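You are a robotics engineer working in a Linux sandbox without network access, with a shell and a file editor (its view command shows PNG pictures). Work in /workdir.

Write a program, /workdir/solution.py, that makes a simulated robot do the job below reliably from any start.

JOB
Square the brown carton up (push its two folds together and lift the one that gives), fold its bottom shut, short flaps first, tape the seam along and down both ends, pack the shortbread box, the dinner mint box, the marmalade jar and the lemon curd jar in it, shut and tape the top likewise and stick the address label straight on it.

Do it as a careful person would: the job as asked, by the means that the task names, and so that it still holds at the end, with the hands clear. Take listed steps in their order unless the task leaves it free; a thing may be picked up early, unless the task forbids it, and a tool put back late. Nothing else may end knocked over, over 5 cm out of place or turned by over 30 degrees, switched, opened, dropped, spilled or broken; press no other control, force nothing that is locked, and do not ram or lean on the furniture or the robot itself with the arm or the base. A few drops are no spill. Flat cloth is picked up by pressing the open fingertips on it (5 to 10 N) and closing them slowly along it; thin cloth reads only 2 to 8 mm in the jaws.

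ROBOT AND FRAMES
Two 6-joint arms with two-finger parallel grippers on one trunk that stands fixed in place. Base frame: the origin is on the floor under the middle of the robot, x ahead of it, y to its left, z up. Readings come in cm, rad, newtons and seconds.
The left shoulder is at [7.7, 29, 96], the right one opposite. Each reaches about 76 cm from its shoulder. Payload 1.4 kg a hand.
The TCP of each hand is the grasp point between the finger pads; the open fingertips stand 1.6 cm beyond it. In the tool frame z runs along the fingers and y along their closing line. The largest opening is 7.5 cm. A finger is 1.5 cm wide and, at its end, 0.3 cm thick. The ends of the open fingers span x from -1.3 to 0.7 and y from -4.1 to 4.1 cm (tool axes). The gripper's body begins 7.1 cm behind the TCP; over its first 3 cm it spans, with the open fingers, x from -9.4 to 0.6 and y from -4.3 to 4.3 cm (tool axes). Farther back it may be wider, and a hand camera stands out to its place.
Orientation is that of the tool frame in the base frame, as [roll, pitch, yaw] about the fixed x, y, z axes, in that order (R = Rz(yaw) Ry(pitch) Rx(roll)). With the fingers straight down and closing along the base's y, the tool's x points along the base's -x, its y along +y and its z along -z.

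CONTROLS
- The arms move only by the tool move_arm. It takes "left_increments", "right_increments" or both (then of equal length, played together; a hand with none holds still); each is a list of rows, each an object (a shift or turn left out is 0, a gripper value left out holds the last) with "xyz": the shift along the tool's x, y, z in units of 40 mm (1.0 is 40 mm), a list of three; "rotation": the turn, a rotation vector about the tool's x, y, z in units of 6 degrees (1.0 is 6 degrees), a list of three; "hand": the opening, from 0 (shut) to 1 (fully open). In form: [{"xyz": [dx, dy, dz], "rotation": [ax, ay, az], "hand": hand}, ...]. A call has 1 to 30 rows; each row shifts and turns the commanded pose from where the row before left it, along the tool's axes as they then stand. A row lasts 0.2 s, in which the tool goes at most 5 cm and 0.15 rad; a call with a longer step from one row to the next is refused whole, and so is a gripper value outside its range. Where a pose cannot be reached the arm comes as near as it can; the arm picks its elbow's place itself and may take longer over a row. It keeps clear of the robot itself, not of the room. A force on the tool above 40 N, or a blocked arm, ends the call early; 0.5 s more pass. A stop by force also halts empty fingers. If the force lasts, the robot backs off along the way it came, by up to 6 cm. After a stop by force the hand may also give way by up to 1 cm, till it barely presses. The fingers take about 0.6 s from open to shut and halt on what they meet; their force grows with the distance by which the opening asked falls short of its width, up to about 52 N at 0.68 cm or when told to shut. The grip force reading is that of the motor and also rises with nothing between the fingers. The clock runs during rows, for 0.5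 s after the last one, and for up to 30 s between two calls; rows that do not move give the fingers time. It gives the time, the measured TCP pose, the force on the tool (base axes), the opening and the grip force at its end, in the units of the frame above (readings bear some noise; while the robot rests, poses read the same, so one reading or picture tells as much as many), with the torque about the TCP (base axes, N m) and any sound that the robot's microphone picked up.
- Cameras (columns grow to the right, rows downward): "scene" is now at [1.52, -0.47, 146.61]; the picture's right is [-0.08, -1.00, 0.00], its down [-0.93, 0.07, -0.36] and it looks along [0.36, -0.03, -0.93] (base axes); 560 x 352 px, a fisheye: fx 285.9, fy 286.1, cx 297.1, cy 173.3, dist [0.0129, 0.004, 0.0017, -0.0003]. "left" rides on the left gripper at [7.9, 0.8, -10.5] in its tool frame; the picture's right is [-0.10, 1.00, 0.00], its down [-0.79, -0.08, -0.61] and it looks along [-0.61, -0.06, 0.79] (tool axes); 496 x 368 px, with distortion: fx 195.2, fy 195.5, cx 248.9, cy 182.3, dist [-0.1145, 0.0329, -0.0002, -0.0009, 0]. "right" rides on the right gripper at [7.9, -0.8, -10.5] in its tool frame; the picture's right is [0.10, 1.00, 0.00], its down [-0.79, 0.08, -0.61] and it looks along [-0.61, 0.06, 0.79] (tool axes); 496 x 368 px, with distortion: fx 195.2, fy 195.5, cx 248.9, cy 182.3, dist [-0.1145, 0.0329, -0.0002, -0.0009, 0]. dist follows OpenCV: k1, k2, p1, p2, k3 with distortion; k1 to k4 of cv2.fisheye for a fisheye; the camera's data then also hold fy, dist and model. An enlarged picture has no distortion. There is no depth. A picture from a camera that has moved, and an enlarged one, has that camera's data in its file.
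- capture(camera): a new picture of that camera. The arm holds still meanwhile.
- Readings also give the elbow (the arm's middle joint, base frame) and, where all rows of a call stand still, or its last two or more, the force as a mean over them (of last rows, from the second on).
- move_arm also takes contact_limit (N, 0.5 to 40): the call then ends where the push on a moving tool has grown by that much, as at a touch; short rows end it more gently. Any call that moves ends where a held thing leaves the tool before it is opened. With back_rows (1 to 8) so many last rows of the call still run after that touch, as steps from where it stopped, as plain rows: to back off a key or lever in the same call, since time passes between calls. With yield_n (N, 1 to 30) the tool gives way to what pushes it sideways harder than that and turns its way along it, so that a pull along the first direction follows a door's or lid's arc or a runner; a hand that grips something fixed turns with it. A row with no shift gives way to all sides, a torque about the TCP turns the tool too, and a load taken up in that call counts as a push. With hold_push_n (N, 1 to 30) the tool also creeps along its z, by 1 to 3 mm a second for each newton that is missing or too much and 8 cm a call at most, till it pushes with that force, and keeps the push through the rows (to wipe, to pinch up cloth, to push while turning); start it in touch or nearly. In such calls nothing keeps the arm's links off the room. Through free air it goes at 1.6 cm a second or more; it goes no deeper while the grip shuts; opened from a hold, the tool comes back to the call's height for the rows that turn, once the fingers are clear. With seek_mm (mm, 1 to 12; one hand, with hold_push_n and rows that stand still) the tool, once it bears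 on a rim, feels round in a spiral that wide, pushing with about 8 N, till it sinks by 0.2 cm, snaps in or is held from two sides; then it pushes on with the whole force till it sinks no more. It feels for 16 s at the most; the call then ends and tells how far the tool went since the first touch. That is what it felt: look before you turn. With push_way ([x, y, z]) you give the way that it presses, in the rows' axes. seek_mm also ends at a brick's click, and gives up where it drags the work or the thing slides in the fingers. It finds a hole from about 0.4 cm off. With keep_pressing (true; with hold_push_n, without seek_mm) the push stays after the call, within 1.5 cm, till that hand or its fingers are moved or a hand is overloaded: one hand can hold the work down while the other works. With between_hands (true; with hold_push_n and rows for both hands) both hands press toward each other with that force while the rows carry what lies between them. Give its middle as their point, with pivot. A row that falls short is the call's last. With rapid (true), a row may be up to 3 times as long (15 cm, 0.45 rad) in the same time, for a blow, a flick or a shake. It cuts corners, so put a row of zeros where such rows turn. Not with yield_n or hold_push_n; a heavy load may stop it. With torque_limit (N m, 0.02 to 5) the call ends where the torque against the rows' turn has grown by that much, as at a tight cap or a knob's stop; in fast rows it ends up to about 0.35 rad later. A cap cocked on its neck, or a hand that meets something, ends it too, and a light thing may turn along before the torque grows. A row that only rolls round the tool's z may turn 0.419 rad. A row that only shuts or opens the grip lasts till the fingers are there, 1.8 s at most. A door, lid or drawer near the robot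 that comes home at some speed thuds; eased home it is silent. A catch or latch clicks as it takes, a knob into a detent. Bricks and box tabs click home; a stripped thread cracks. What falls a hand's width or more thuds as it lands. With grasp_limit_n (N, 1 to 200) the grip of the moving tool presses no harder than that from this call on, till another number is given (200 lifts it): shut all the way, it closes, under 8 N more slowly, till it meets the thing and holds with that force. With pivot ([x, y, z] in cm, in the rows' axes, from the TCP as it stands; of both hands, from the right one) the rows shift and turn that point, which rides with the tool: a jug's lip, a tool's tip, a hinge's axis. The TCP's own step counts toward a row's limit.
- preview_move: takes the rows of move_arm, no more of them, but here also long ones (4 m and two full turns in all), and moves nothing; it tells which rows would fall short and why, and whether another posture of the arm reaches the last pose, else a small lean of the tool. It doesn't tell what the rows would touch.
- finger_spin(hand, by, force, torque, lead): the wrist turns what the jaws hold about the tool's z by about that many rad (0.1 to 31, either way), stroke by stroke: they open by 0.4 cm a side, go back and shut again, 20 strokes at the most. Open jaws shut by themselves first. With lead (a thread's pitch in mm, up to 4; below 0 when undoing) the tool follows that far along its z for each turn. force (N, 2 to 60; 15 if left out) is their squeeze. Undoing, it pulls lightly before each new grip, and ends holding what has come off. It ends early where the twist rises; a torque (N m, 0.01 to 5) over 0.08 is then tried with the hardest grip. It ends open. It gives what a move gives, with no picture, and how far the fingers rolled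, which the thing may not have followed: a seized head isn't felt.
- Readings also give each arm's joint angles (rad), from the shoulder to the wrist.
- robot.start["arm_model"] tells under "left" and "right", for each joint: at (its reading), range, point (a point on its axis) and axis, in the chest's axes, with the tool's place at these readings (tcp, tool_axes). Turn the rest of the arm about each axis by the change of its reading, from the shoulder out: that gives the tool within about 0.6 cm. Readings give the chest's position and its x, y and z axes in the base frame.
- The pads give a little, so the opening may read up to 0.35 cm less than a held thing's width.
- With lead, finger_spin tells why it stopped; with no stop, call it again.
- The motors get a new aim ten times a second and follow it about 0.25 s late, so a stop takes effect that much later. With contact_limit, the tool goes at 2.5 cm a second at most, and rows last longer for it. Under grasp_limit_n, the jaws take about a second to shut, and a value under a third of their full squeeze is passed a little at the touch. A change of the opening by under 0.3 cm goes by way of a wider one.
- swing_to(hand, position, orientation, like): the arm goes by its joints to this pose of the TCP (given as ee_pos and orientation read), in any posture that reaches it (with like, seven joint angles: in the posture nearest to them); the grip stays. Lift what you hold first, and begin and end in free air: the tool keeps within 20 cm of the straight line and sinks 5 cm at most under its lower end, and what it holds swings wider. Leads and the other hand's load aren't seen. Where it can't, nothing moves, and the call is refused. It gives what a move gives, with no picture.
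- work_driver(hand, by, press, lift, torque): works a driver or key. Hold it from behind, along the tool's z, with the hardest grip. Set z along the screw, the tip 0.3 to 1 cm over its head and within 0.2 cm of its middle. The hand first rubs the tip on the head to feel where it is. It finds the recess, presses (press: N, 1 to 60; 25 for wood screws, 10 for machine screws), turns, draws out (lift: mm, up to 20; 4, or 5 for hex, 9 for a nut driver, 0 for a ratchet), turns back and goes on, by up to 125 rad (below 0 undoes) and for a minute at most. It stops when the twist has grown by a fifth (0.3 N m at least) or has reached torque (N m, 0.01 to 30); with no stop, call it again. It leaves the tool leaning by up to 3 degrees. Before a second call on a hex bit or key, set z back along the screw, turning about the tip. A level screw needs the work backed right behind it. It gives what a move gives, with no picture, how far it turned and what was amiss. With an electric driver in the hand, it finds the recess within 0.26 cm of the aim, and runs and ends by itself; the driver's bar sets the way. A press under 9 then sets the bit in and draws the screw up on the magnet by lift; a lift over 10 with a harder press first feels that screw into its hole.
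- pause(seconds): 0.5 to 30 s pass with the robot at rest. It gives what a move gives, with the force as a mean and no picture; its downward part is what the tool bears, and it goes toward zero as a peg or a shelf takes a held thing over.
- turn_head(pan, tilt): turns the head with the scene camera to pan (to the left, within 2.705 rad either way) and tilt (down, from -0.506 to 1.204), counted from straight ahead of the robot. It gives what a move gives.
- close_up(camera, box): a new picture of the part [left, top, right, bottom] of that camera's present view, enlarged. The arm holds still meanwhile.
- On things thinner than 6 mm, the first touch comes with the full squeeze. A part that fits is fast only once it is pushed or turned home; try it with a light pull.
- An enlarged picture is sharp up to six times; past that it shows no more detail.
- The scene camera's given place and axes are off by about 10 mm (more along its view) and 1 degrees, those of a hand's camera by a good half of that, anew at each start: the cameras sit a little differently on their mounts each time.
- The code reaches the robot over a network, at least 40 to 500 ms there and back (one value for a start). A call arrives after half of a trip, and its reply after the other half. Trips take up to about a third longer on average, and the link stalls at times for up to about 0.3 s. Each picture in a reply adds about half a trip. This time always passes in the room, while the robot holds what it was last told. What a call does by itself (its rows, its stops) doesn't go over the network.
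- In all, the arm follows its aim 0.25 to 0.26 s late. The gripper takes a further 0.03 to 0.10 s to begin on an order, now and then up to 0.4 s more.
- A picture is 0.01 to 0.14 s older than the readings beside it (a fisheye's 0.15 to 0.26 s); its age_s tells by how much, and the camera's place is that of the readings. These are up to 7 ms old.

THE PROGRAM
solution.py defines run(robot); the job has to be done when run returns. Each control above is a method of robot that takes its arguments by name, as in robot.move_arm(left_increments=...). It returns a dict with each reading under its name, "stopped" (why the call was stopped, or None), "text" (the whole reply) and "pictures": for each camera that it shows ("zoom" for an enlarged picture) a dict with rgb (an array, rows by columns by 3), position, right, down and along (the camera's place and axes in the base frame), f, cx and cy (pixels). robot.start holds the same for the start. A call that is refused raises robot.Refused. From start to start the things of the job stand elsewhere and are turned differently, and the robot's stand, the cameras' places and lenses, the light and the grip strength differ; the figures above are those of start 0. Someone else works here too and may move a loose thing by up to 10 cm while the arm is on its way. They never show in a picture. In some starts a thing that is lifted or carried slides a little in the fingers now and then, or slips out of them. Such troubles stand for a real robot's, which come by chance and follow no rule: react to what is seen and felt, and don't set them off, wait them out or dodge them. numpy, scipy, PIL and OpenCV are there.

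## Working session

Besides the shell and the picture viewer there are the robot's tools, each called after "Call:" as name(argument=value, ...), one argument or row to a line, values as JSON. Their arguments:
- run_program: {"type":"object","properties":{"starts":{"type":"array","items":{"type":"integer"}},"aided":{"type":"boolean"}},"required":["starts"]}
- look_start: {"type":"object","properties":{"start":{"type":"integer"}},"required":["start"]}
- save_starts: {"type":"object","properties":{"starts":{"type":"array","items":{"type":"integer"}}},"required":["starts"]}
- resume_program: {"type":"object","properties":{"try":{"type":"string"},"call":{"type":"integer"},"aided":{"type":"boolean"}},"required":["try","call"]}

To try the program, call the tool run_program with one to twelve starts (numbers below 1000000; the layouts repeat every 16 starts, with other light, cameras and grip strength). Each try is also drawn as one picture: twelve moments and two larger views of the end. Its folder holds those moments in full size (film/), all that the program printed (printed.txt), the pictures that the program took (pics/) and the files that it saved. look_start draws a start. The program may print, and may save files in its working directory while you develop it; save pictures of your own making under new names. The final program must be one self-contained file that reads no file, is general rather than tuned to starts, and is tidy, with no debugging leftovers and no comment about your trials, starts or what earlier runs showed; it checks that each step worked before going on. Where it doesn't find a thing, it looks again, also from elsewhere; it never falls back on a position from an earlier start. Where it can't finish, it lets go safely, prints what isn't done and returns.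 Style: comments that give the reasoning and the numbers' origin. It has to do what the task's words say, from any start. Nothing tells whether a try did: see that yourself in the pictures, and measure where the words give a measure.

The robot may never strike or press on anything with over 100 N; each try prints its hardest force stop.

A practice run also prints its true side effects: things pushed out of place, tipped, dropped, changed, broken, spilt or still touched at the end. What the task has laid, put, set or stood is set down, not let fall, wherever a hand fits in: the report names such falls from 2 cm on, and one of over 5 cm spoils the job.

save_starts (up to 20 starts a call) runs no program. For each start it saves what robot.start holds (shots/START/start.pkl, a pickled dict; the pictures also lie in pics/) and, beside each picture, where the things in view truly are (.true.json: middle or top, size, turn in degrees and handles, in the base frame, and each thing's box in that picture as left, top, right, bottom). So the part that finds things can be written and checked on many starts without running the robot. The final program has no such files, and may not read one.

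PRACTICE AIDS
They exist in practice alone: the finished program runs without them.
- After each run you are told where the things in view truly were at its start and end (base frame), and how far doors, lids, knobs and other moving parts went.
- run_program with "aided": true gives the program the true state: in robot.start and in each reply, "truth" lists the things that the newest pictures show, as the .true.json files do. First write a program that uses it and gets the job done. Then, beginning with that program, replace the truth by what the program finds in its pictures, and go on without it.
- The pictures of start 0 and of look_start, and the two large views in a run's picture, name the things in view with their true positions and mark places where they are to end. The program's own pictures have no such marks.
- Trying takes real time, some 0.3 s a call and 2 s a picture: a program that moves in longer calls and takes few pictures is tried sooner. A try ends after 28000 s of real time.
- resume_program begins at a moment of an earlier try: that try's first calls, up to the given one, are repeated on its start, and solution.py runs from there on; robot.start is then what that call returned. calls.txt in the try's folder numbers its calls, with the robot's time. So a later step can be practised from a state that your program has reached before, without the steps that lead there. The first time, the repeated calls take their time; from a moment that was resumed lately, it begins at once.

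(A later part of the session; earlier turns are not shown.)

```bash
cd /workdir; cat s3/g_1flaps.py s3/g_2tape.py s3/e_truth.py
```

```text
    # ------------------------------------------------------------ the flaps

    def fold_short(self, over):
        """Both hands fold the end flaps in together, so that the light carton stays put. A crease
        gives back about 45 degrees, so they are bent on past shut, to the angle `over`."""
        b, c = self.b, self.c

        def pose(hand, a, off=0.45, force=0.0):
            hinge, along, normal = c.flap(hand, a)
            R = camera_out(-c.out(hand), np.interp(a, (0, 90, 150), (55, 42, 25)))
            q = fit_pose(hand, hinge + along * 6.1 + normal * off, TIP, R, weight=np.array([normal, c.w, 8 * along]))[0]
            return pressing(hand, q, -normal * force)

        b.travel({h: pose(h, c.flaps[h], 3) for h in SIDE}, 5)
        b.move({h: [pose(h, c.flaps[h])] + [pose(h, a, force=np.interp(k, (0, 5), (2, 4.5)))
                                            for k, a in enumerate(np.linspace(c.flaps[h], over, 7)[1:])]
                for h in SIDE}, speed=9, rest=8)
        self.eye.snap('short', c.at(), 44)
        note('short', over, state(b))
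        b.move({h: [pose(h, over - 30), pose(h, over - 55, 1.5), pose(h, over - 75, 4)] for h in SIDE}, speed=12)
        self.place_carton(c.but(left=over - 45, right=over - 45))

    def edge_pose(self, k, a, up=0.0, down=0.0, inward=0.0):
        """A hand's finger laid level across the top edge of a long flap at angle a. Bearing down on
        the edge and drawing it over keeps the carton from sliding, as a push from the side would not."""
        c, hand = self.c, 'left' if k == 'far' else 'right'
        hinge, along, _ = c.flap(k, a)
        way = -c.u * SIDE[hand] * cos(40) - c.out(k) * sin(40)
        q = fit_pose(hand, hinge + along * FLAP + c.u * SIDE[hand] * 7 + Z * up, FINGER_EDGE, camera_in(way, 40),
                     weight=np.array([6 * cross(way, Z), 2 * way, Z]))[0]
        return pressing(hand, q, -Z * down - c.out(k) * inward, FINGER_EDGE)

    def fold_long(self, k, hold_short):
        """Fold a long flap flat; it springs back to about 45 degrees. It would jam against the edges
        of the short flaps, so the right hand's finger, laid level, holds those down at first."""
        b, c = self.b, self.c
        hand, a0 = 'left' if k == 'far' else 'right', c.flaps[k]
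        goals = {hand: self.edge_pose(k, a0, 4)}
        if hold_short:
            # Turned 10 degrees off the seam, the wrist stays out of the far flap's way.
            bar = fit_pose('right', c.at(0, -2.6, 0), FINGER_BAR, camera_in(rot(Z, -10) @ c.u, 40),
                           weight=np.array([8 * c.w, 3 * c.u, 3 * Z]))[0]
            goals['right'] = offset('right', bar, Z * 6)
        b.travel(goals, 0)
        if hold_short:
            b.move({'right': [offset('right', bar, Z * 3), pressing('right', bar, -Z * 4, FINGER_BAR)]}, speed=8)
            self.eye.snap('bar', c.at(), 44)
            note('bar', state(b), b.point('right', FINGER_BAR) - c.at(0, -3, 0))
        b.move({hand: [self.edge_pose(k, a0, down=2), self.edge_pose(k, a0, down=8)]
                + [self.edge_pose(k, a, 0, 9, 2) for a in (12, 25, 40) if a > a0]}, speed=8)
        self.eye.snap('long', c.at(), 44)
        note(k, 40, state(b), b.point(hand, FINGER_EDGE) - c.at())
        if hold_short:
            b.move({'right': line('right', bar, Z * 3 - c.u * 3) + [offset('right', bar, Z * 8 - c.u * 15)]}, speed=18)
        b.move({hand: [self.edge_pose(k, a, 0, 7) for a in (55, 70, 82, 90)]}, speed=8, rest=4)
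        self.eye.snap('long', c.at(), 44)
        note(k, 90, state(b), b.point(hand, FINGER_EDGE) - c.at())
        b.move({hand: [self.edge_pose(k, 70, 0.5), self.edge_pose(k, 50, 1.5), self.edge_pose(k, 40, 5)]}, speed=12)
        self.place_carton(c.but(left=88, right=88, **{k: 45}))

    def fold_flaps(self, over):
        self.fold_short(over)
        self.see_carton()
        self.to_work()
        self.fold_long('far', True)
        self.rest(['left'])
        self.see_carton()
        self.fold_long('near', False)
        self.rest(['right'])
        self.see_carton()

    # ------------------------------------------------------------ the tape gun

    def gun_grip(self, roller, R, backward):
        """The right hand's posture on the handle of the lying gun, and its shortfall. Taping needs the
        hand the other way round (backward) than the wrist can take it where it lies at first."""
        turn = rot(Y, -12) @ rot(Z, 180) if backward else I3
        return fit_pose('right', roller + R @ GUN_GRIP, ZERO, R @ turn @ DOWN, weight=20 * I3)

    def place_gun(self, roller, R):
        self.gun = (roller, R)
        self.room.blocks.update(gun_blocks(roller, R))

    def hold_gun(self, roller, R):
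        """Take note of where the gun is, in the axes of the hand that holds it."""
        p, tool = self.b.pose('right')
        self.held = (tool.T @ (roller - p), tool.T @ R)
        self.b.load['right'] = carried(GUN, *self.held)

    def gun_now(self):
        p, tool = self.b.pose('right')
        return p + tool @ self.held[0], tool @ self.held[1]

    def gun_pose(self, roller, R, push=ZERO, weight=GUN_WEIGHT):
        """The command that puts the held gun's roller at a point, bearing the gun and pushing."""
        at, axes = self.held
        q = fit_pose('right', roller, at, R @ axes.T, spare=0.08)[0]
        return pressing('right', q, push + Z * weight, at, cross(R @ GUN_MASS_AT, Z * weight) / 100)

    def take_gun(self, backward):
        b = self.b
        self.place_gun(*self.eye.gun(self.gun))
        roller, R = self.gun
        q = self.gun_grip(roller, R, backward)[0]
        b.travel({'right': offset('right', q, Z * 8)}, 6)
        b.move({'right': line('right', b.told['right'], -Z * 8)}, speed=9)
        b.grip('right', 0)
        note('gun gap', b.gap('right'))
        expect(1.5 < b.gap('right') < 3.8, 'the tape gun is not in the hand')
        self.room.drop('gun')
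        self.hold_gun(roller, R)
        b.move({'right': [self.gun_pose(roller, R), self.gun_pose(roller + Z * 6, R)]}, speed=10)

    def lay_gun(self, roller, R):
        b = self.b
        b.travel({'right': self.gun_pose(roller + Z * 5, R)})
        self.see_held_gun()
        b.move({'right': [self.gun_pose(roller + Z * 1.5, R), self.gun_pose(roller, R),
                          self.gun_pose(roller - Z * 0.3, R, weight=0)]}, speed=5)
        b.grip('right', 6)
        b.load['right'] = None
        b.shift({'right': Z * 9})
        self.place_gun(roller, R)

    def see_held_gun(self):
        was = self.gun_now()
        roller, R = self.eye.held_gun(*was)
        self.hold_gun(roller, R)
        note('   gun off by', roller - was[0], np.degrees(rvec(R @ was[1].T)).round())
        return norm(roller - was[0])

    def gun_stand(self):
        """A free place, well right of the carton, where the gun lies turned so that the hand can take it either way."""
        home, R0 = self.gun_home
        gauge, best = self.room.gauge(ignore=['gun', 'table']), (-99, None)
        for turn in range(20, 81, 6):
            R = rot(Z, turn) @ R0
            for dx in range(-16, 9, 3):
                for dy in range(-8, 13, 2):
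                    roller = home + R0 @ GUN_MIDDLE + V(dx, dy, 0) - R @ GUN_MIDDLE
                    body = carried(GUN, roller, R)
                    if min(body[:, 0].min() - self.eye.front, body[:, 1].min() - self.eye.side) < 1:
                        continue
                    score = min(gauge(body).min(), 5) - 0.02 * turn - 0.1 * (roller + R @ GUN_MASS_AT)[1]
                    if score < best[0]:
                        continue
                    grip = R @ rot(Y, -12) @ rot(Z, 180) @ DOWN
                    q, slack = solve('right', roller + R @ GUN_GRIP, grip)
                    score += 40 * min(slack.min() - 0.2, 0) + min(gauge(spheres('right', q, 6)).min() - 3, 0) * 2
                    if score > best[0]:
                        best = (score, (roller, R))
        note('stand', best[0], best[1][0], azimuth(best[1][1][:, 0]))
        return best[1]

    def turn_gun(self):
        self.take_gun(False)
        self.gun_home = self.gun
        self.lay_gun(*self.gun_stand())
        self.rest(['right'])

    # ------------------------------------------------------------ taping

    def shut_flaps(self):
        """The left hand lays a finger level across both long flaps' edges and takes them down."""
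        b, c = self.b, self.c
        way = rot(Z, 108) @ c.u

        def pose(z, force=0.0):
            q = fit_pose('left', c.at(7, 0.5, z), FINGER_EDGE + V(-0.8, 0, -0.8), camera_in(way, 40),
                         weight=np.array([8 * cross(way, Z), 2 * way, Z]))[0]
            return pressing('left', q, -Z * force, FINGER_EDGE)

        top = 0.8 + FLAP * cos(min(c.flaps['far'], c.flaps['near'], 45))
        b.travel({'left': pose(top + 4)}, 0)
        b.move({'left': [pose(top), pose(3.6, 4), pose(2.2, 6), pose(0.9, 8), pose(0.8, 15)]}, speed=6)
        self.place_carton(c.but(**SHUT))
        note('shut', b.point('left') - c.at(7), b.pose('left')[1].T @ Z * 10, azimuth(b.pose('left')[1][:, 2]) - azimuth(c.u), state(b))

    def taping_pose(self, u, z, lean, push=ZERO):
        return self.gun_pose(self.c.at(u, 0, z), gun_axes(self.c, lean), push)

    def roll(self, *keys, speed=6, look=False):
        b, c = self.b, self.c
        b.move({'right': [self.taping_pose(*key) for key in keys]}, speed=speed)
        was = self.gun_now()
        true = self.eye.held_gun(*was)
        f = lambda p: V(*((p - c.at()) @ np.column_stack([c.u, c.w, Z])))
        note('roll', keys[-1][:3], 'read', f(was[0]), 'true', f(true[0]), 'rot',
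             (np.degrees(rvec(true[1] @ was[1].T)) @ np.column_stack([c.u, c.w, Z])).round(), state(b)[2:70])
        if look:
            self.see_held_gun()

    def bear(self, way, at):
        """The roller has met the carton: along that direction it is at a known point."""
        roller, R = self.gun_now()
        self.hold_gun(roller + way * np.clip((at - roller) @ way, -1.5, 1.5), R)

    def hold_far_side(self):
        """Move the left hand off the seam onto the far flap, 2.5 cm clear of the gun's way. Bearing on
        the middle of the far wall, it keeps the carton from turning under the roller's push."""
        b, c = self.b, self.c
        q = fit_pose('left', c.at(3, 6.5, 0.9), TIP, camera_in(rot(Z, 122) @ c.u, 62))[0]
        b.shift({'left': Z * 3.5})
        b.travel({'left': offset('left', q, Z * 3)}, 3)
        b.move({'left': [pressing('left', q, -Z * 4), pressing('left', q, -Z * 15)]}, speed=8)

    def tape(self):
        """Roll one strip up the right end, along the seam and down the left end. The tape sticks
        where the roller presses with over 3 N, and the blade cuts it where it meets the card."""
        b = self.b
        self.take_gun(True)
        b.travel({'right': self.taping_pose(-19, 2, 110)})
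        self.see_held_gun()
        self.shut_flaps()
        c = self.see_carton()
        save(self, 'hold%d' % c.taped)
        self.run_tape()

    def run_tape(self):
        b, c = self.b, self.c
        u, wall, top = c.u, LENGTH / 2 + CARD + ROLLER_R, 0.4 + ROLLER_R
        self.roll((-17, -1, 110), (-16.5, -5, 110), look=True)
        self.roll((-15, -5, 110), look=True)
        # At the roller the arm gives 1 to 1.5 cm for each newton, so the push is only raised once
        # it is in touch, and is let off before each edge.
        self.roll((-wall, -5, 110, u * 2))
        self.bear(u, c.at(-wall))
        self.roll((-wall, -5, 110, u * 5.5), (-wall, -3, 108, u * 5.5 + Z), (-wall, -1.2, 103, u * 5.5 + Z))
        self.roll((-wall - 0.2, -0.8, 103), (-wall, top + 0.3, 90), (-10.6, top + 0.6, 78), look=True)
        self.roll((-10.4, top, 78, -Z * 2))
        self.bear(Z, c.at(z=top))
        self.roll((-10.4, top, 78, -Z * 6.5), (-8, top, 78, u - Z * 8), (-3, top, 80, u - Z * 8), look=True)
        along = [(3, top, 78, u - Z * 8), (8, top, 72, u - Z * 7), (10.8, top, 66, -Z * 6)]
        over = [(11, top + 0.3, 64), (wall, top + 0.3, 52), (wall + 0.4, -0.9, 42)]
        down = [(wall, -1, 42, -u * 5.5), (wall, -4.2, 42, -u * 5.5 - Z)]
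        self.hold_far_side()
        self.roll(along[0], look=True)
        self.roll(*along[1:], look=True)
        save(self, 'far%d' % c.taped)
        self.roll(*over, look=True)
        self.roll((wall, -1, 42, -u * 2))
        self.bear(u, c.at(wall))
        self.roll(*down)
        for lean in range(50, 85, 7):
            self.roll((wall, -4.2, lean, -u * 5))
            if 'snap' in str(b.last.get('heard')):
                break
        else:
            expect(False, 'the tape was not cut')
        self.roll((wall + 1.5, -4, lean), (wall + 3, -2, 70), (wall + 3, 7, 85), speed=12)
        b.travel({'right': self.taping_pose(-19, 8, 100)})
        b.shift({'left': Z * 5})
        self.rest(['left'])
        self.see_carton()
        self.lay_gun(*self.gun)
        self.rest(['right'])
class Eye:
    def __init__(s,b): s.b=b; s.room=b.room; s.goods={}
    def snap(s,tag,P=None,size=50,camera='scene'):
        r=s.b.robot
        if P is None: pic=r.capture(camera=camera)['pictures'][camera]
        else:
            c=s.scene; u,v=dproject(c,np.asarray(P,float)); w=size/2/norm(P-c['position'])*c['f']; H,W=c['rgb'].shape[:2]
            pic=r.close_up(camera='scene',box=[int(max(0,u-w)),int(max(0,v-w)),int(min(W,u+w)),int(min(H,v+w))])['pictures']['zoom']
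        if not DRY: pickle.dump((pic,r.now,{k:v for k,v in s.b.last.items() if k not in('pictures','truth')},s.room.blocks),open(f'shot_{r.calls:03d}_{tag}.pkl','wb'))
        return pic
    def table(s):
        s.b.last=s.b.robot.turn_head(pan=-.15,tilt=1.1); s.scene=s.snap('all'); t=s.b.robot.truth
        d=t.get('microwave timer dial',t.get('microwave power dial')); o=V(d['centre'][0]-58,d['centre'][1]-46.6,0); r=s.room; s.front=30+o[0]; s.side=-60+o[1]
        r.put('table',o+V(60,-9,69),I3,(60,102,10)); r.put('wall',o+V(50,-66,100),I3,(110,10,100)); r.put('wall 2',o+V(75,62,100),I3,(34,36,60)); r.put('wall 3',o+V(84,0,95),I3,(8,100,60)); s.o=o
    def flat_carton(s):
        w=s.b.robot.truth['brown carton inside']; n=-heading(w['yaw']+90); u=cross(n,Z)
        return Carton(V(*w['top'][:2],TABLE+.6)-4.5*n-8.5*u,u,n,2.)
    def things(s):
        T=s.b.robot.truth
        for n,size in GOODS.items():
            t=T[n]; s.room.put(n,V(*t['centre']),rot(Z,t['yaw']),size)
        t=T['address label']; R=rot(Z,t['yaw']+90); s.room.put('feeder',V(*t['centre'][:2],77.7)+R@V(1.4,0,0),R,(14.2,12,7.6))
        if 'red tape gun' not in T: T['red tape gun']={'centre':s.o+V(51.4,-41.6,76.9),'yaw':10}
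    def held_gun(s,G,R0):
        s.snap('gun',G+R0@V(-10,3,0),48)
        t=s.b.robot.now.get('red tape gun')
        if DRY: return G,R0
        if t is None or 'handles' not in t: note('   (gun unseen)'); return G,R0
        c=V(*t['centre']); hd=V(*t['handles'][0])-c
        def f(v):
            R=rmat(v)@R0; e=heading(t['yaw']); hz=np.abs(R[2])@V(30.7,12.5,5.8)
            return np.r_[(R@V(-9.34,-1.7,0)-hd)/.05,(np.degrees(np.arccos(np.clip(R[2,2],-1,1)))-t['tilt'])/.3,cross(e,R[:,0])[2]/(.005*np.hypot(*R[:2,0])+1e-3),(hz-np.diff(t['foot_top_z']))/.1,v*.1]
        R=rmat(least_squares(f,np.zeros(3)).x)@R0
        return c-R@GUN_MIDDLE,R
    def gun(s,guess=None):
        if guess is not None:
            s.snap('gunlying',guess[0]+guess[1]@GUN_MIDDLE,48)
            if DRY or 'red tape gun' not in s.b.robot.now: note('   (gun unseen)'); return guess
        t=s.b.robot.truth['red tape gun']; R=rot(Z,t['yaw']); return V(*t['centre'])-R@GUN_MIDDLE,R
    def carton(s,g):
        s.snap('carton',g.mid,52)
        if DRY: return g
        T=s.b.robot.now; nm={'left':'brown carton left wall','right':'brown carton right wall','A':'brown carton','B':'brown carton back wall'}
        P={k:V(*T[n]['centre']) for k,n in nm.items() if n in T}
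        a=T.get(nm['left'],T.get(nm['right'],{})).get('now',180-T.get(nm['B'],{}).get('now',90))
        def make(v): return g.turned(rot(Z,v[2]),g.mid+V(v[0],v[1],v[3])).but(angle=a if not g.taped else 90.)
        def f(v):
            c=make(v); W=[c.wall(k)[0]+c.out(k)*.17 for k in PANELS]
            return np.concatenate([min((w-p for w in (W[:2] if k in SIDE else W[2:])),key=norm) for k,p in P.items()]+[v*.003])
        r=least_squares(f,np.zeros(4)); c=make(r.x); end='top' if g.taped else 'bottom'
        for k in PANELS:
            h=c.flap(k,0)[0]; cand=[t for n,t in T.items() if end+' flap' in n and norm(V(*t['pivot'])-h)<3]
            if cand: c.flaps[k]=cand[0]['now']
        note('  see',c.mid,round(azimuth(c.u),1),round(a),'off',r.x,'res',round(np.abs(r.fun).max(),2),len(P),[round(x) for x in c.flaps.values()]); return c

    def thing(s,name,hand):
        s.snap('thing',camera=hand); t=s.b.robot.now.get(name); was=s.room.blocks[name]
        if DRY or t is None: return ZERO
        s.room.put(name,V(*t['centre']),rot(Z,t['yaw']),GOODS[name]); return (V(*t['centre'])-was[0])*(1,1,0)

    def label_offset(s,mid,way):
        s.snap('labelhand',camera='right'); return way*.5-Z*.8
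    def label(s,tag):
        c=s.room.blocks['box floor'][0]; s.snap('label'+tag,c+Z*11,36); note(tag,s.b.robot.now.get('address label'))
```

```bash
cd /workdir; cat s3/g_3pack.py s3/g_4label.py s3/run_main.txt; cat tools/dry3.py tools/dryc.sh tools/log.sh tools/hdr.py
```

```text
    # ------------------------------------------------------------ the goods

    def pinches(self, name, packing):
        """Ways to pinch a thing where it stands, the best first, as (score, hand, posture). For
        packing the hand has to stand as it will in the carton: tilted by 6 on a box, by 40 on a jar."""
        mid, axes, size = self.room.blocks[name]
        jar, found = abs(size[0] - size[1]) < 0.1, []
        gauge = self.room.gauge(['box'] if self.c.angle < 10 else [], [name])
        for hand in [self.packer] if packing else SIDE:
            if jar:
                outward = azimuth(mid - V(6, 30 * SIDE[hand], 0))
                ways = [(heading(outward + a), tilt, 0, 0, abs(a) / 300 + abs(tilt - 40) / 200)
                        for a in range(-120, 121, 15) for tilt in ((40,) if packing else (0, 20, 40, 50))]
            elif packing:
                ways = [(s * axes[:, 0], 6, lean, size[0] / 2 - 2.4, abs(lean) / 30)
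                        for s in (1, -1) for lean in (0, 6, -6)]
            else:
                ways = [(rot(Z, skew) @ axes[:, 0] * s, tilt, lean, along, (abs(lean) + abs(skew) + 2 * abs(along)) / 30)
                        for s in (1, -1) for tilt in (0, 15, 30, 42, 49) for along in (0, -1.5, -3, 2)
                        for lean, skew in ((0, 0), (7, 0), (-7, 0), (10, 10), (-10, -10), (10, 18), (-10, -18))]
            for way, tilt, lean, along, cost in ways:
                R = rot(way, lean) @ camera_out(way, tilt)
                tip = V(*mid[:2], TABLE + (2.6 if size[2] > 4.5 else 1.2 + abs(lean) / 30)) + way * along
                p = tip - R @ TIP + jar * way * TIP[2] * sin(tilt)
                q, slack = solve(hand, p, R)
                above, slack_above = solve(hand, p + Z * 7, R)
                spare = min(slack.min(), slack_above.min())
                if spare > 0.05:
                    clear = min(gauge(spheres(hand, k, 7.5)).min() for k in (q, above))
                    if clear > 0.4:
                        found.append((min(clear, 0.9) + 3 * min(spare, 0.25) - cost - 0.3 * (hand == 'right'), hand, q))
        return sorted(found, key=lambda f: -f[0])

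    def pick(self, name, choose):
        """Pinch a thing as choose() says, by hand and posture, and lift it. Returns the hand, the
        posture and the thing's pose in the hand's axes."""
        b = self.b
        for _ in range(4):
            hand, q = choose()
            self.rest([OTHER[hand]])
            b.travel({hand: offset(hand, q, Z * 7)}, 7.5)
            # It may have been moved while the arm was on its way.
            moved = self.eye.thing(name, hand)
            if norm(moved) < 2:
                break
        else:
            raise Failed(f'the {name} does not stay put')
        q = offset(hand, q, moved)
        b.move({hand: [offset(hand, q, Z * z) for z in (5, 2.5, 0)]}, speed=9)
        mid, axes, size = self.room.blocks[name]
        b.grip(hand, 0, grasp_limit_n=25)
        note('pinch', name, hand, b.gap(hand), b.point(hand) - mid)
        if not DRY and not size[1] - 0.8 < b.gap(hand) < size[1] + 1.6:
            b.grip(hand, 7.5)
            b.shift({hand: Z * 7})
            raise Failed(f'the {name} is not in the hand')
        p, R = b.pose(hand)
        del self.room.blocks[name]
        held = R.T @ (mid - p), R.T @ axes, size
        b.load[hand] = outline(*held) + (0, 0, 0, 0.4)
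        b.move({hand: [pressing(hand, offset(hand, q, Z * z), Z * GOODS_WEIGHT, ZERO) for z in (0, 3.5, 7)]}, speed=12)
        return hand, q, held

    def set_down(self, hand, q, height, opening):
        """Lower what the hand holds from `height` to the posture q, let go and rise again."""
        b = self.b
        way = [offset(hand, q, Z * z) for z in np.linspace(height, 0, int(height / 3) + 2)]
        b.travel({hand: pressing(hand, way[0], Z * GOODS_WEIGHT, ZERO)})
        b.move({hand: [pressing(hand, k, Z * GOODS_WEIGHT, ZERO) for k in way[1:-1]]}, speed=12)
        b.move({hand: [offset(hand, q, -Z * 0.3)]}, speed=5)
        short = b.point(hand) - (lambda p, R: p + R @ TIP)(*tool_pose(hand, q))
        note('set', short, b.gap(hand), state(b)[:50])
        if short[2] > 1.5:
            b.move({hand: way[::-1]}, speed=12)
            return False
        b.grip(hand, min(7.5, b.gap(hand) + opening), grasp_limit_n=200)
        b.load[hand] = None
        b.move({hand: way[-2::-1]}, speed=14)
        return True

    def bring(self, name, free={}):
        """Stand a thing where it can be taken for packing, clear of the blocks in `free` too."""
        plan = []

        def choose():
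            places, kinds, options = self.free_places(name, free), set(), []
            for score, hand, q in self.pinches(name, False):
                kind = (hand, *np.round(tool_pose(hand, q)[1][:, 2] * 1.6))
                if kind not in kinds and len(kinds) < 9:
                    kinds.add(kind)
                    rating, *place = self.best_place(name, hand, q, places)
                    options.append((rating + 2 * score, hand, q, place))
            options = [o for o in options if o[3]]
            if not options:
                raise Failed(f'the {name} cannot be stood anywhere better')
            score, hand, q, plan[:] = max(options, key=lambda o: o[0])
            note('place', name, hand, score, self.room.blocks[name][0], plan[1][0])
            return hand, q

        hand = self.pick(name, choose)[0]
        expect(self.set_down(hand, plan[0], 7, 3), f'the {name} did not reach the table')
        self.room.blocks[name] = plan[1]

    def free_places(self, name, free):
        """Free places on the table for a thing, the best first, as (score, middle, turn)."""
        mid, axes, size = self.room.blocks[name]
        others = Room()
        others.blocks = {**self.room.blocks, **free}
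        gauge, eye, options = others.gauge(ignore=['table', name]), self.eye, []
        for x in np.arange(max(eye.front + 4, 24), 62, 3):
            for y in np.arange(eye.side + 98, -20, -2.5):
                for turn in (0, 30, -30, 60, -60, 90, -90):
                    there, T = V(x, y, mid[2]), rot(Z, turn)
                    body = outline(there, T @ axes, size)
                    clear = min(gauge(body).min(), body[:, 0].min() - eye.front, eye.side + 102 - body[:, 1].max())
                    if clear > 2.2:
                        options.append((min(clear, 5) - 0.06 * norm(there[:2] - V(38, 25)) - abs(turn) / 150, there, T))
        return sorted(options, key=lambda o: -o[0])

    def best_place(self, name, hand, q, places):
        """For a thing pinched at posture q: a score, the posture that sets it down at one of the places,
        and its block there."""
        mid, axes, size = was = self.room.blocks[name]
        p, R = tool_pose(hand, q)
        gauge, best = self.room.gauge(ignore=[name]), (-99,)
        for score, there, T in places:
            if score < best[0]:
                break
            q, slack = solve(hand, there + T @ (p - mid), T @ R)
            if slack.min() > 0.12 and gauge(spheres(hand, q, 7.5)).min() > 0.2:
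                self.room.blocks[name] = block = (there, T @ axes, size)
                score -= 0 if self.pinches(name, True) else 4
                if score > best[0]:
                    best = (score, q, block)
        self.room.blocks[name] = was
        return best

    def slot(self, name, hand):
        """Where a thing's middle goes in the carton, and the hand's axes there. With its camera the hand
        is 20 cm long, so it only fits in lengthwise; it leans so that the fingers' roots clear the side wall."""
        c, (u, w), size = self.c, SLOTS[name], GOODS[name]
        R = rot(c.u, math.copysign(8, -w)) @ camera_out(-SIDE[hand] * c.u, 40 if 'jar' in name else 6)
        return c.at(u * SIDE[hand], w, CARD + 0.3 + size[2] / 2 - HEIGHT), R

    def pack(self, name):
        b = self.b

        def choose():
            for _ in range(3):
                ways = self.pinches(name, True)
                if ways:
                    return ways[0][1:]
                self.bring(name)
            raise Failed(f'the {name} cannot be taken')

        hand, _, (at, axes, size) = self.pick(name, choose)
        q = reach(hand, *self.slot(name, hand), at)
        note('pack', name, hand, whois(b, hand, q, size[1] + 1), whois(b, hand, offset(hand, q, Z * 10), size[1]),
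             solve(hand, *tool_pose(hand, q))[1].min())
        expect(self.set_down(hand, q, 20.5, 1.2), f'the {name} did not reach the bottom of the carton')
        self.eye.snap('packed', camera=hand)
        self.rest([hand])

    def choose_packer(self):
        """The left hand packs if it reaches into the carton well enough, else the right one."""
        def spare(hand):
            poses = [(*self.slot(name, hand), 0 if 'jar' in name else 3) for name in SLOTS]
            return min(solve(hand, p - SIDE[hand] * self.c.u * along, R)[1].min() for p, R, along in poses)
        self.packer = 'left' if spare('left') > min(0.0, spare('right')) else 'right'
        note('packer', self.packer, spare('left'), spare('right'))

    def make_room(self):
        """Stand aside the goods that are behind the carton or too near its left fold."""
        c = self.c
        fold = c.mid + c.u * LENGTH / 2 - c.across * WIDTH / 2
        zone = Room()
        zone.blocks = {'fold': (V(*(fold + c.u * 2.5)[:2], TABLE), c.axes, V(8, 20, 18)),
                       'behind': (V(50, fold[1] - 50, TABLE), I3, V(100, 100, 20))}
        for name in sorted(GOODS, key=lambda n: self.room.blocks[n][0][0]):
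            if zone.gauge()(outline(*self.room.blocks[name])).min() < 0:
                self.bring(name, zone.blocks)
        self.rest()

    # ------------------------------------------------------------ the label

    def label_grip(self):
        """A score, and how the right hand is to be turned from the label's axes to pinch its
        overhang: as level and as straight on as the things in front of the feeder allow."""
        mid, way = self.label
        gauge, options = self.room.gauge(ignore=['feeder']), []
        for tilt, skew, side in product((68, 58, 48), (0, 15, -15, 30, -30, 45, -45), (90, -90)):
            turn = rot(Z, side) @ rot(Y, skew)
            R, spare = camera_out(way, tilt) @ turn, 2.5
            for back in (0, 4):
                q, slack = solve('right', mid - way * LABEL_PINCH - R @ (TIP + Z * back), R)
                spare = min(spare, 15 * slack.min(), gauge(spheres('right', q, 4.5)).min())
            if self.laying_slack(turn) > 0.05:
                options.append((spare + (tilt - 68) / 30 - abs(skew) / 40, spare, tilt, turn))
        return max(options, key=lambda o: o[0], default=(-9, -9, 0, I3))[1:]

    def laying_pose(self, turn, slope, trim=(ZERO, 0.0)):
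        """The label's free end is at its place on the near half of the top, the held end up at a slope."""
        c = self.c
        way = rot(Z, trim[1]) @ c.u
        tip = c.at(LABEL[0] / 2, -3.6, 0.7) + trim[0] + (Z * sin(slope) - way * cos(slope)) * (LABEL[0] - 1)
        R = camera_out(way, 44) @ turn
        return tip - R @ TIP, R

    def laying_slack(self, turn):
        return min(solve('right', *self.laying_pose(turn, slope))[1].min() for slope in (55, 10))

    def take_label(self):
        b = self.b
        spare, tilt, turn = self.label_grip()
        note('label grip', spare, tilt, np.degrees(rvec(turn)))
        mid, way = self.label
        R = camera_out(way, tilt) @ turn
        q = reach('right', mid - way * LABEL_PINCH, R, TIP)
        b.travel({'right': offset('right', q, -R[:, 2] * 4)}, 4.5)
        q = offset('right', q, self.eye.label_offset(mid, way))
        b.move({'right': [offset('right', q, -R[:, 2] * k) for k in (4, 2, 0)]}, speed=5)
        b.grip('right', 0)
        b.move({'right': [offset('right', q, Z * z - way * z / 3) for z in (2, 5, 9, 13)]}, speed=8)
        b.load['right'] = carried(np.array([(0, 0, z, 3.5) for z in (4, 9)]), ZERO, turn.T @ rot(Z, 90))
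        return turn

    def stick_label(self):
        b, c = self.b, self.c
        turn = self.take_label()
        lay = lambda slope, up=0.0: offset('right', reach('right', *self.laying_pose(turn, slope)), Z * up)
        b.travel({'right': lay(54, 3)})
        self.eye.label('hover')
        b.load['right'] = None
        b.move({'right': [lay(slope) for slope in (54, 42, 30, 18, 10)]}, speed=5)
        self.eye.label('laid')

        def dab(u, force=7.0):
            q = fit_pose('left', c.at(u, -3.6, 0.7), TIP, camera_out(-c.u, 40), weight=np.array([8 * c.u, c.w, 3 * Z]))[0]
            return [offset('left', q, Z * 2.2), q, pressing('left', q, -Z * force)]

        b.travel({'left': offset('left', dab(3.5)[0], Z * 2)}, 4)
        b.move({'left': dab(3.5)}, speed=6)
        b.grip('right', 1.2)
        b.move({'right': [offset('right', b.told['right'], -c.u * 2.5), offset('right', b.told['right'], Z * 4 - c.u * 7)]}, speed=5)
        self.rest(['right'])
        b.move({'left': dab(3.5)[1::-1] + [q for u in (1, -1.5, -4.3, 4.8) for d in [dab(u)] for q in d + d[::-1]]}, speed=8)
        self.rest()
        self.eye.label('end')

    def put_gun_back(self):
        self.take_gun(False)
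        self.lay_gun(*self.gun_home)
        self.rest(['right'])
def run(robot):
  try:
    j=Job(Count(robot)); j.survey(); j.make_room(); save(j,'room'); j.square_up(); save(j,'square')
    j.stand_up(); save(j,'stand')
    j.fold_flaps(135); save(j,'flaps0')
    j.turn_gun(); save(j,'gun')
    j.tape(); save(j,'taped0')
    j.turn_over(); j.choose_packer(); save(j,'over')
    for n in SLOTS: j.pack(n); j.see_carton(); save(j,n[:4])
    j.fold_flaps(117); save(j,'flaps1')
    j.tape(); save(j,'taped1')
    j.put_gun_back(); save(j,'back'); j.stick_label()
  except Failed as e: note('FAILED',e); print(e)
# dry run: perfect arm, no world; only checks reach and syntax
import sys,pickle,importlib.util,numpy as np,os
os.environ["DRY"]="1"; os.chdir(os.environ.get('DRYDIR','/workdir/tmp'))
sp=importlib.util.spec_from_file_location('sol','/workdir/solution.py'); S=importlib.util.module_from_spec(sp); sp.loader.exec_module(S)
from scipy.spatial.transform import Rotation as Ro
_rpy=lambda o: Ro.from_euler('xyz',o).as_matrix()
class Fake:
    class Refused(Exception): pass
    def __init__(s,n):
        s.start=pickle.load(open(f'/workdir/shots/{n}/start.pkl','rb')); s.st=dict(s.start); s.t=0; s.calls=0
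        import json
        s.st['truth']=s.start['truth']=json.load(open(f'/workdir/shots/{n}/pics/000_scene.true.json'))['things']
    def rep(s): s.calls+=1; s.st['time']=round(s.t,1); s.st['text']=''; s.st['stopped']=None; return dict(s.st)
    def move_arm(s,**k):
        for h in('left','right'):
            p=np.array(s.st[h+'_ee_pos']);R=_rpy(s.st[h+'_orientation'])
            rows=k.get(h+'_increments',[])
            for r in rows:
                assert np.linalg.norm(r.get('xyz',[0]))*4<=5.001 and np.linalg.norm(r.get('rotation',[0]))*np.radians(6)<=.1501
                p=p+R@np.array(r.get('xyz',[0,0,0]))*4; R=R@Ro.from_rotvec(np.array(r.get('rotation',[0,0,0]))*np.radians(6)).as_matrix()
            s.st[h+'_ee_pos']=p.tolist(); s.st[h+'_orientation']=Ro.from_matrix(R).as_euler('xyz').tolist()
            for r in rows:
                if 'hand' in r: s.st[h+'_finger_gap']=r['hand']*7.5
            if rows: n=len(rows); s.st[h+'_joint angles']=np.insert(S.solve(h,p,R)[0],2,0).tolist()
        s.t+=n*.2+.8; return s.rep()
    def swing_to(s,hand,position,orientation,like=None):
        s.st[hand+'_ee_pos']=position; s.st[hand+'_orientation']=orientation; assert S.margin(hand,np.array(position),_rpy(orientation))>0; return s.rep()
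    def turn_head(s,**k): return s.rep()
    def pause(s,**k): return s.rep()
    def capture(s,camera): return {'pictures':{camera:s.start['pictures'][camera]},'truth':s.st['truth']}
    def close_up(s,camera,box): return {'pictures':{'zoom':s.start['pictures'][camera]},'truth':s.st['truth']}
f=Fake(int(sys.argv[1]))
S.run(f); print('dry ok',round(f.t),'s',f.calls,'calls')
#!/bin/bash
G=${G:-'^carry\|packer\|^place\|^work [0-2-]'} /workdir/tools/dryall.sh "$@" | awk '/^#/{printf "\n"} {printf "%s; ",$0}' | sed 's/place /P /g;s/shortbread box/S/g;s/dinner mint box/M/g;s/marmalade jar/J1/g;s/lemon curd jar/J2/g;s/ 7[57]\.[0-9]\]/]/g;s/ 77 \?\]/]/g;s/carry/c/g;s/ 8[27]\.[68]\]/]/g;s/ 79.3\]/]/g;s/\[7.5, 7.5\]/TT/g;s/\[7.5, 0\]/Tp/g;s/\[0, 7.5\]/pT/g;s/\[0, 0\]/pp/g;s/ 88 / /g'; echo; date
#!/bin/bash
# log.sh run [tail]
for d in /workdir/runs/$1*; do echo "## $(basename $d)"; cat $d/log.txt | grep -v "^   feel\|^   -\?[0-9]" | grep -v "${X:-zzzz}" | sed 's/np.float64//g;s/array//g;s/ top [-0-9nan ]*$//;s/| C\[[^]]*\] y[-0-9.None]* t[0-9None]*/|/;s/  */ /g;s/\[ /[/g;s/\. / /g' | cut -c1-${W:-150} | tail -${2:-60}; done; date
import os,sys,pickle,json,glob,importlib.util,numpy as np
os.environ["DRY"]="1"; os.chdir('/workdir/tmp')
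sp=importlib.util.spec_from_file_location('sol','/workdir/solution.py'); S=importlib.util.module_from_spec(sp); sys.modules['sol']=S; sp.loader.exec_module(S)
globals().update({k:v for k,v in S.__dict__.items() if not k.startswith('__')})
class R0: start=pickle.load(open('/workdir/shots/0/start.pkl','rb')); Refused=Exception; st=None
def truth(n): return {t['name']:t for t in json.load(open(f'/workdir/shots/{n}/pics/000_scene.true.json'))['things']}
```

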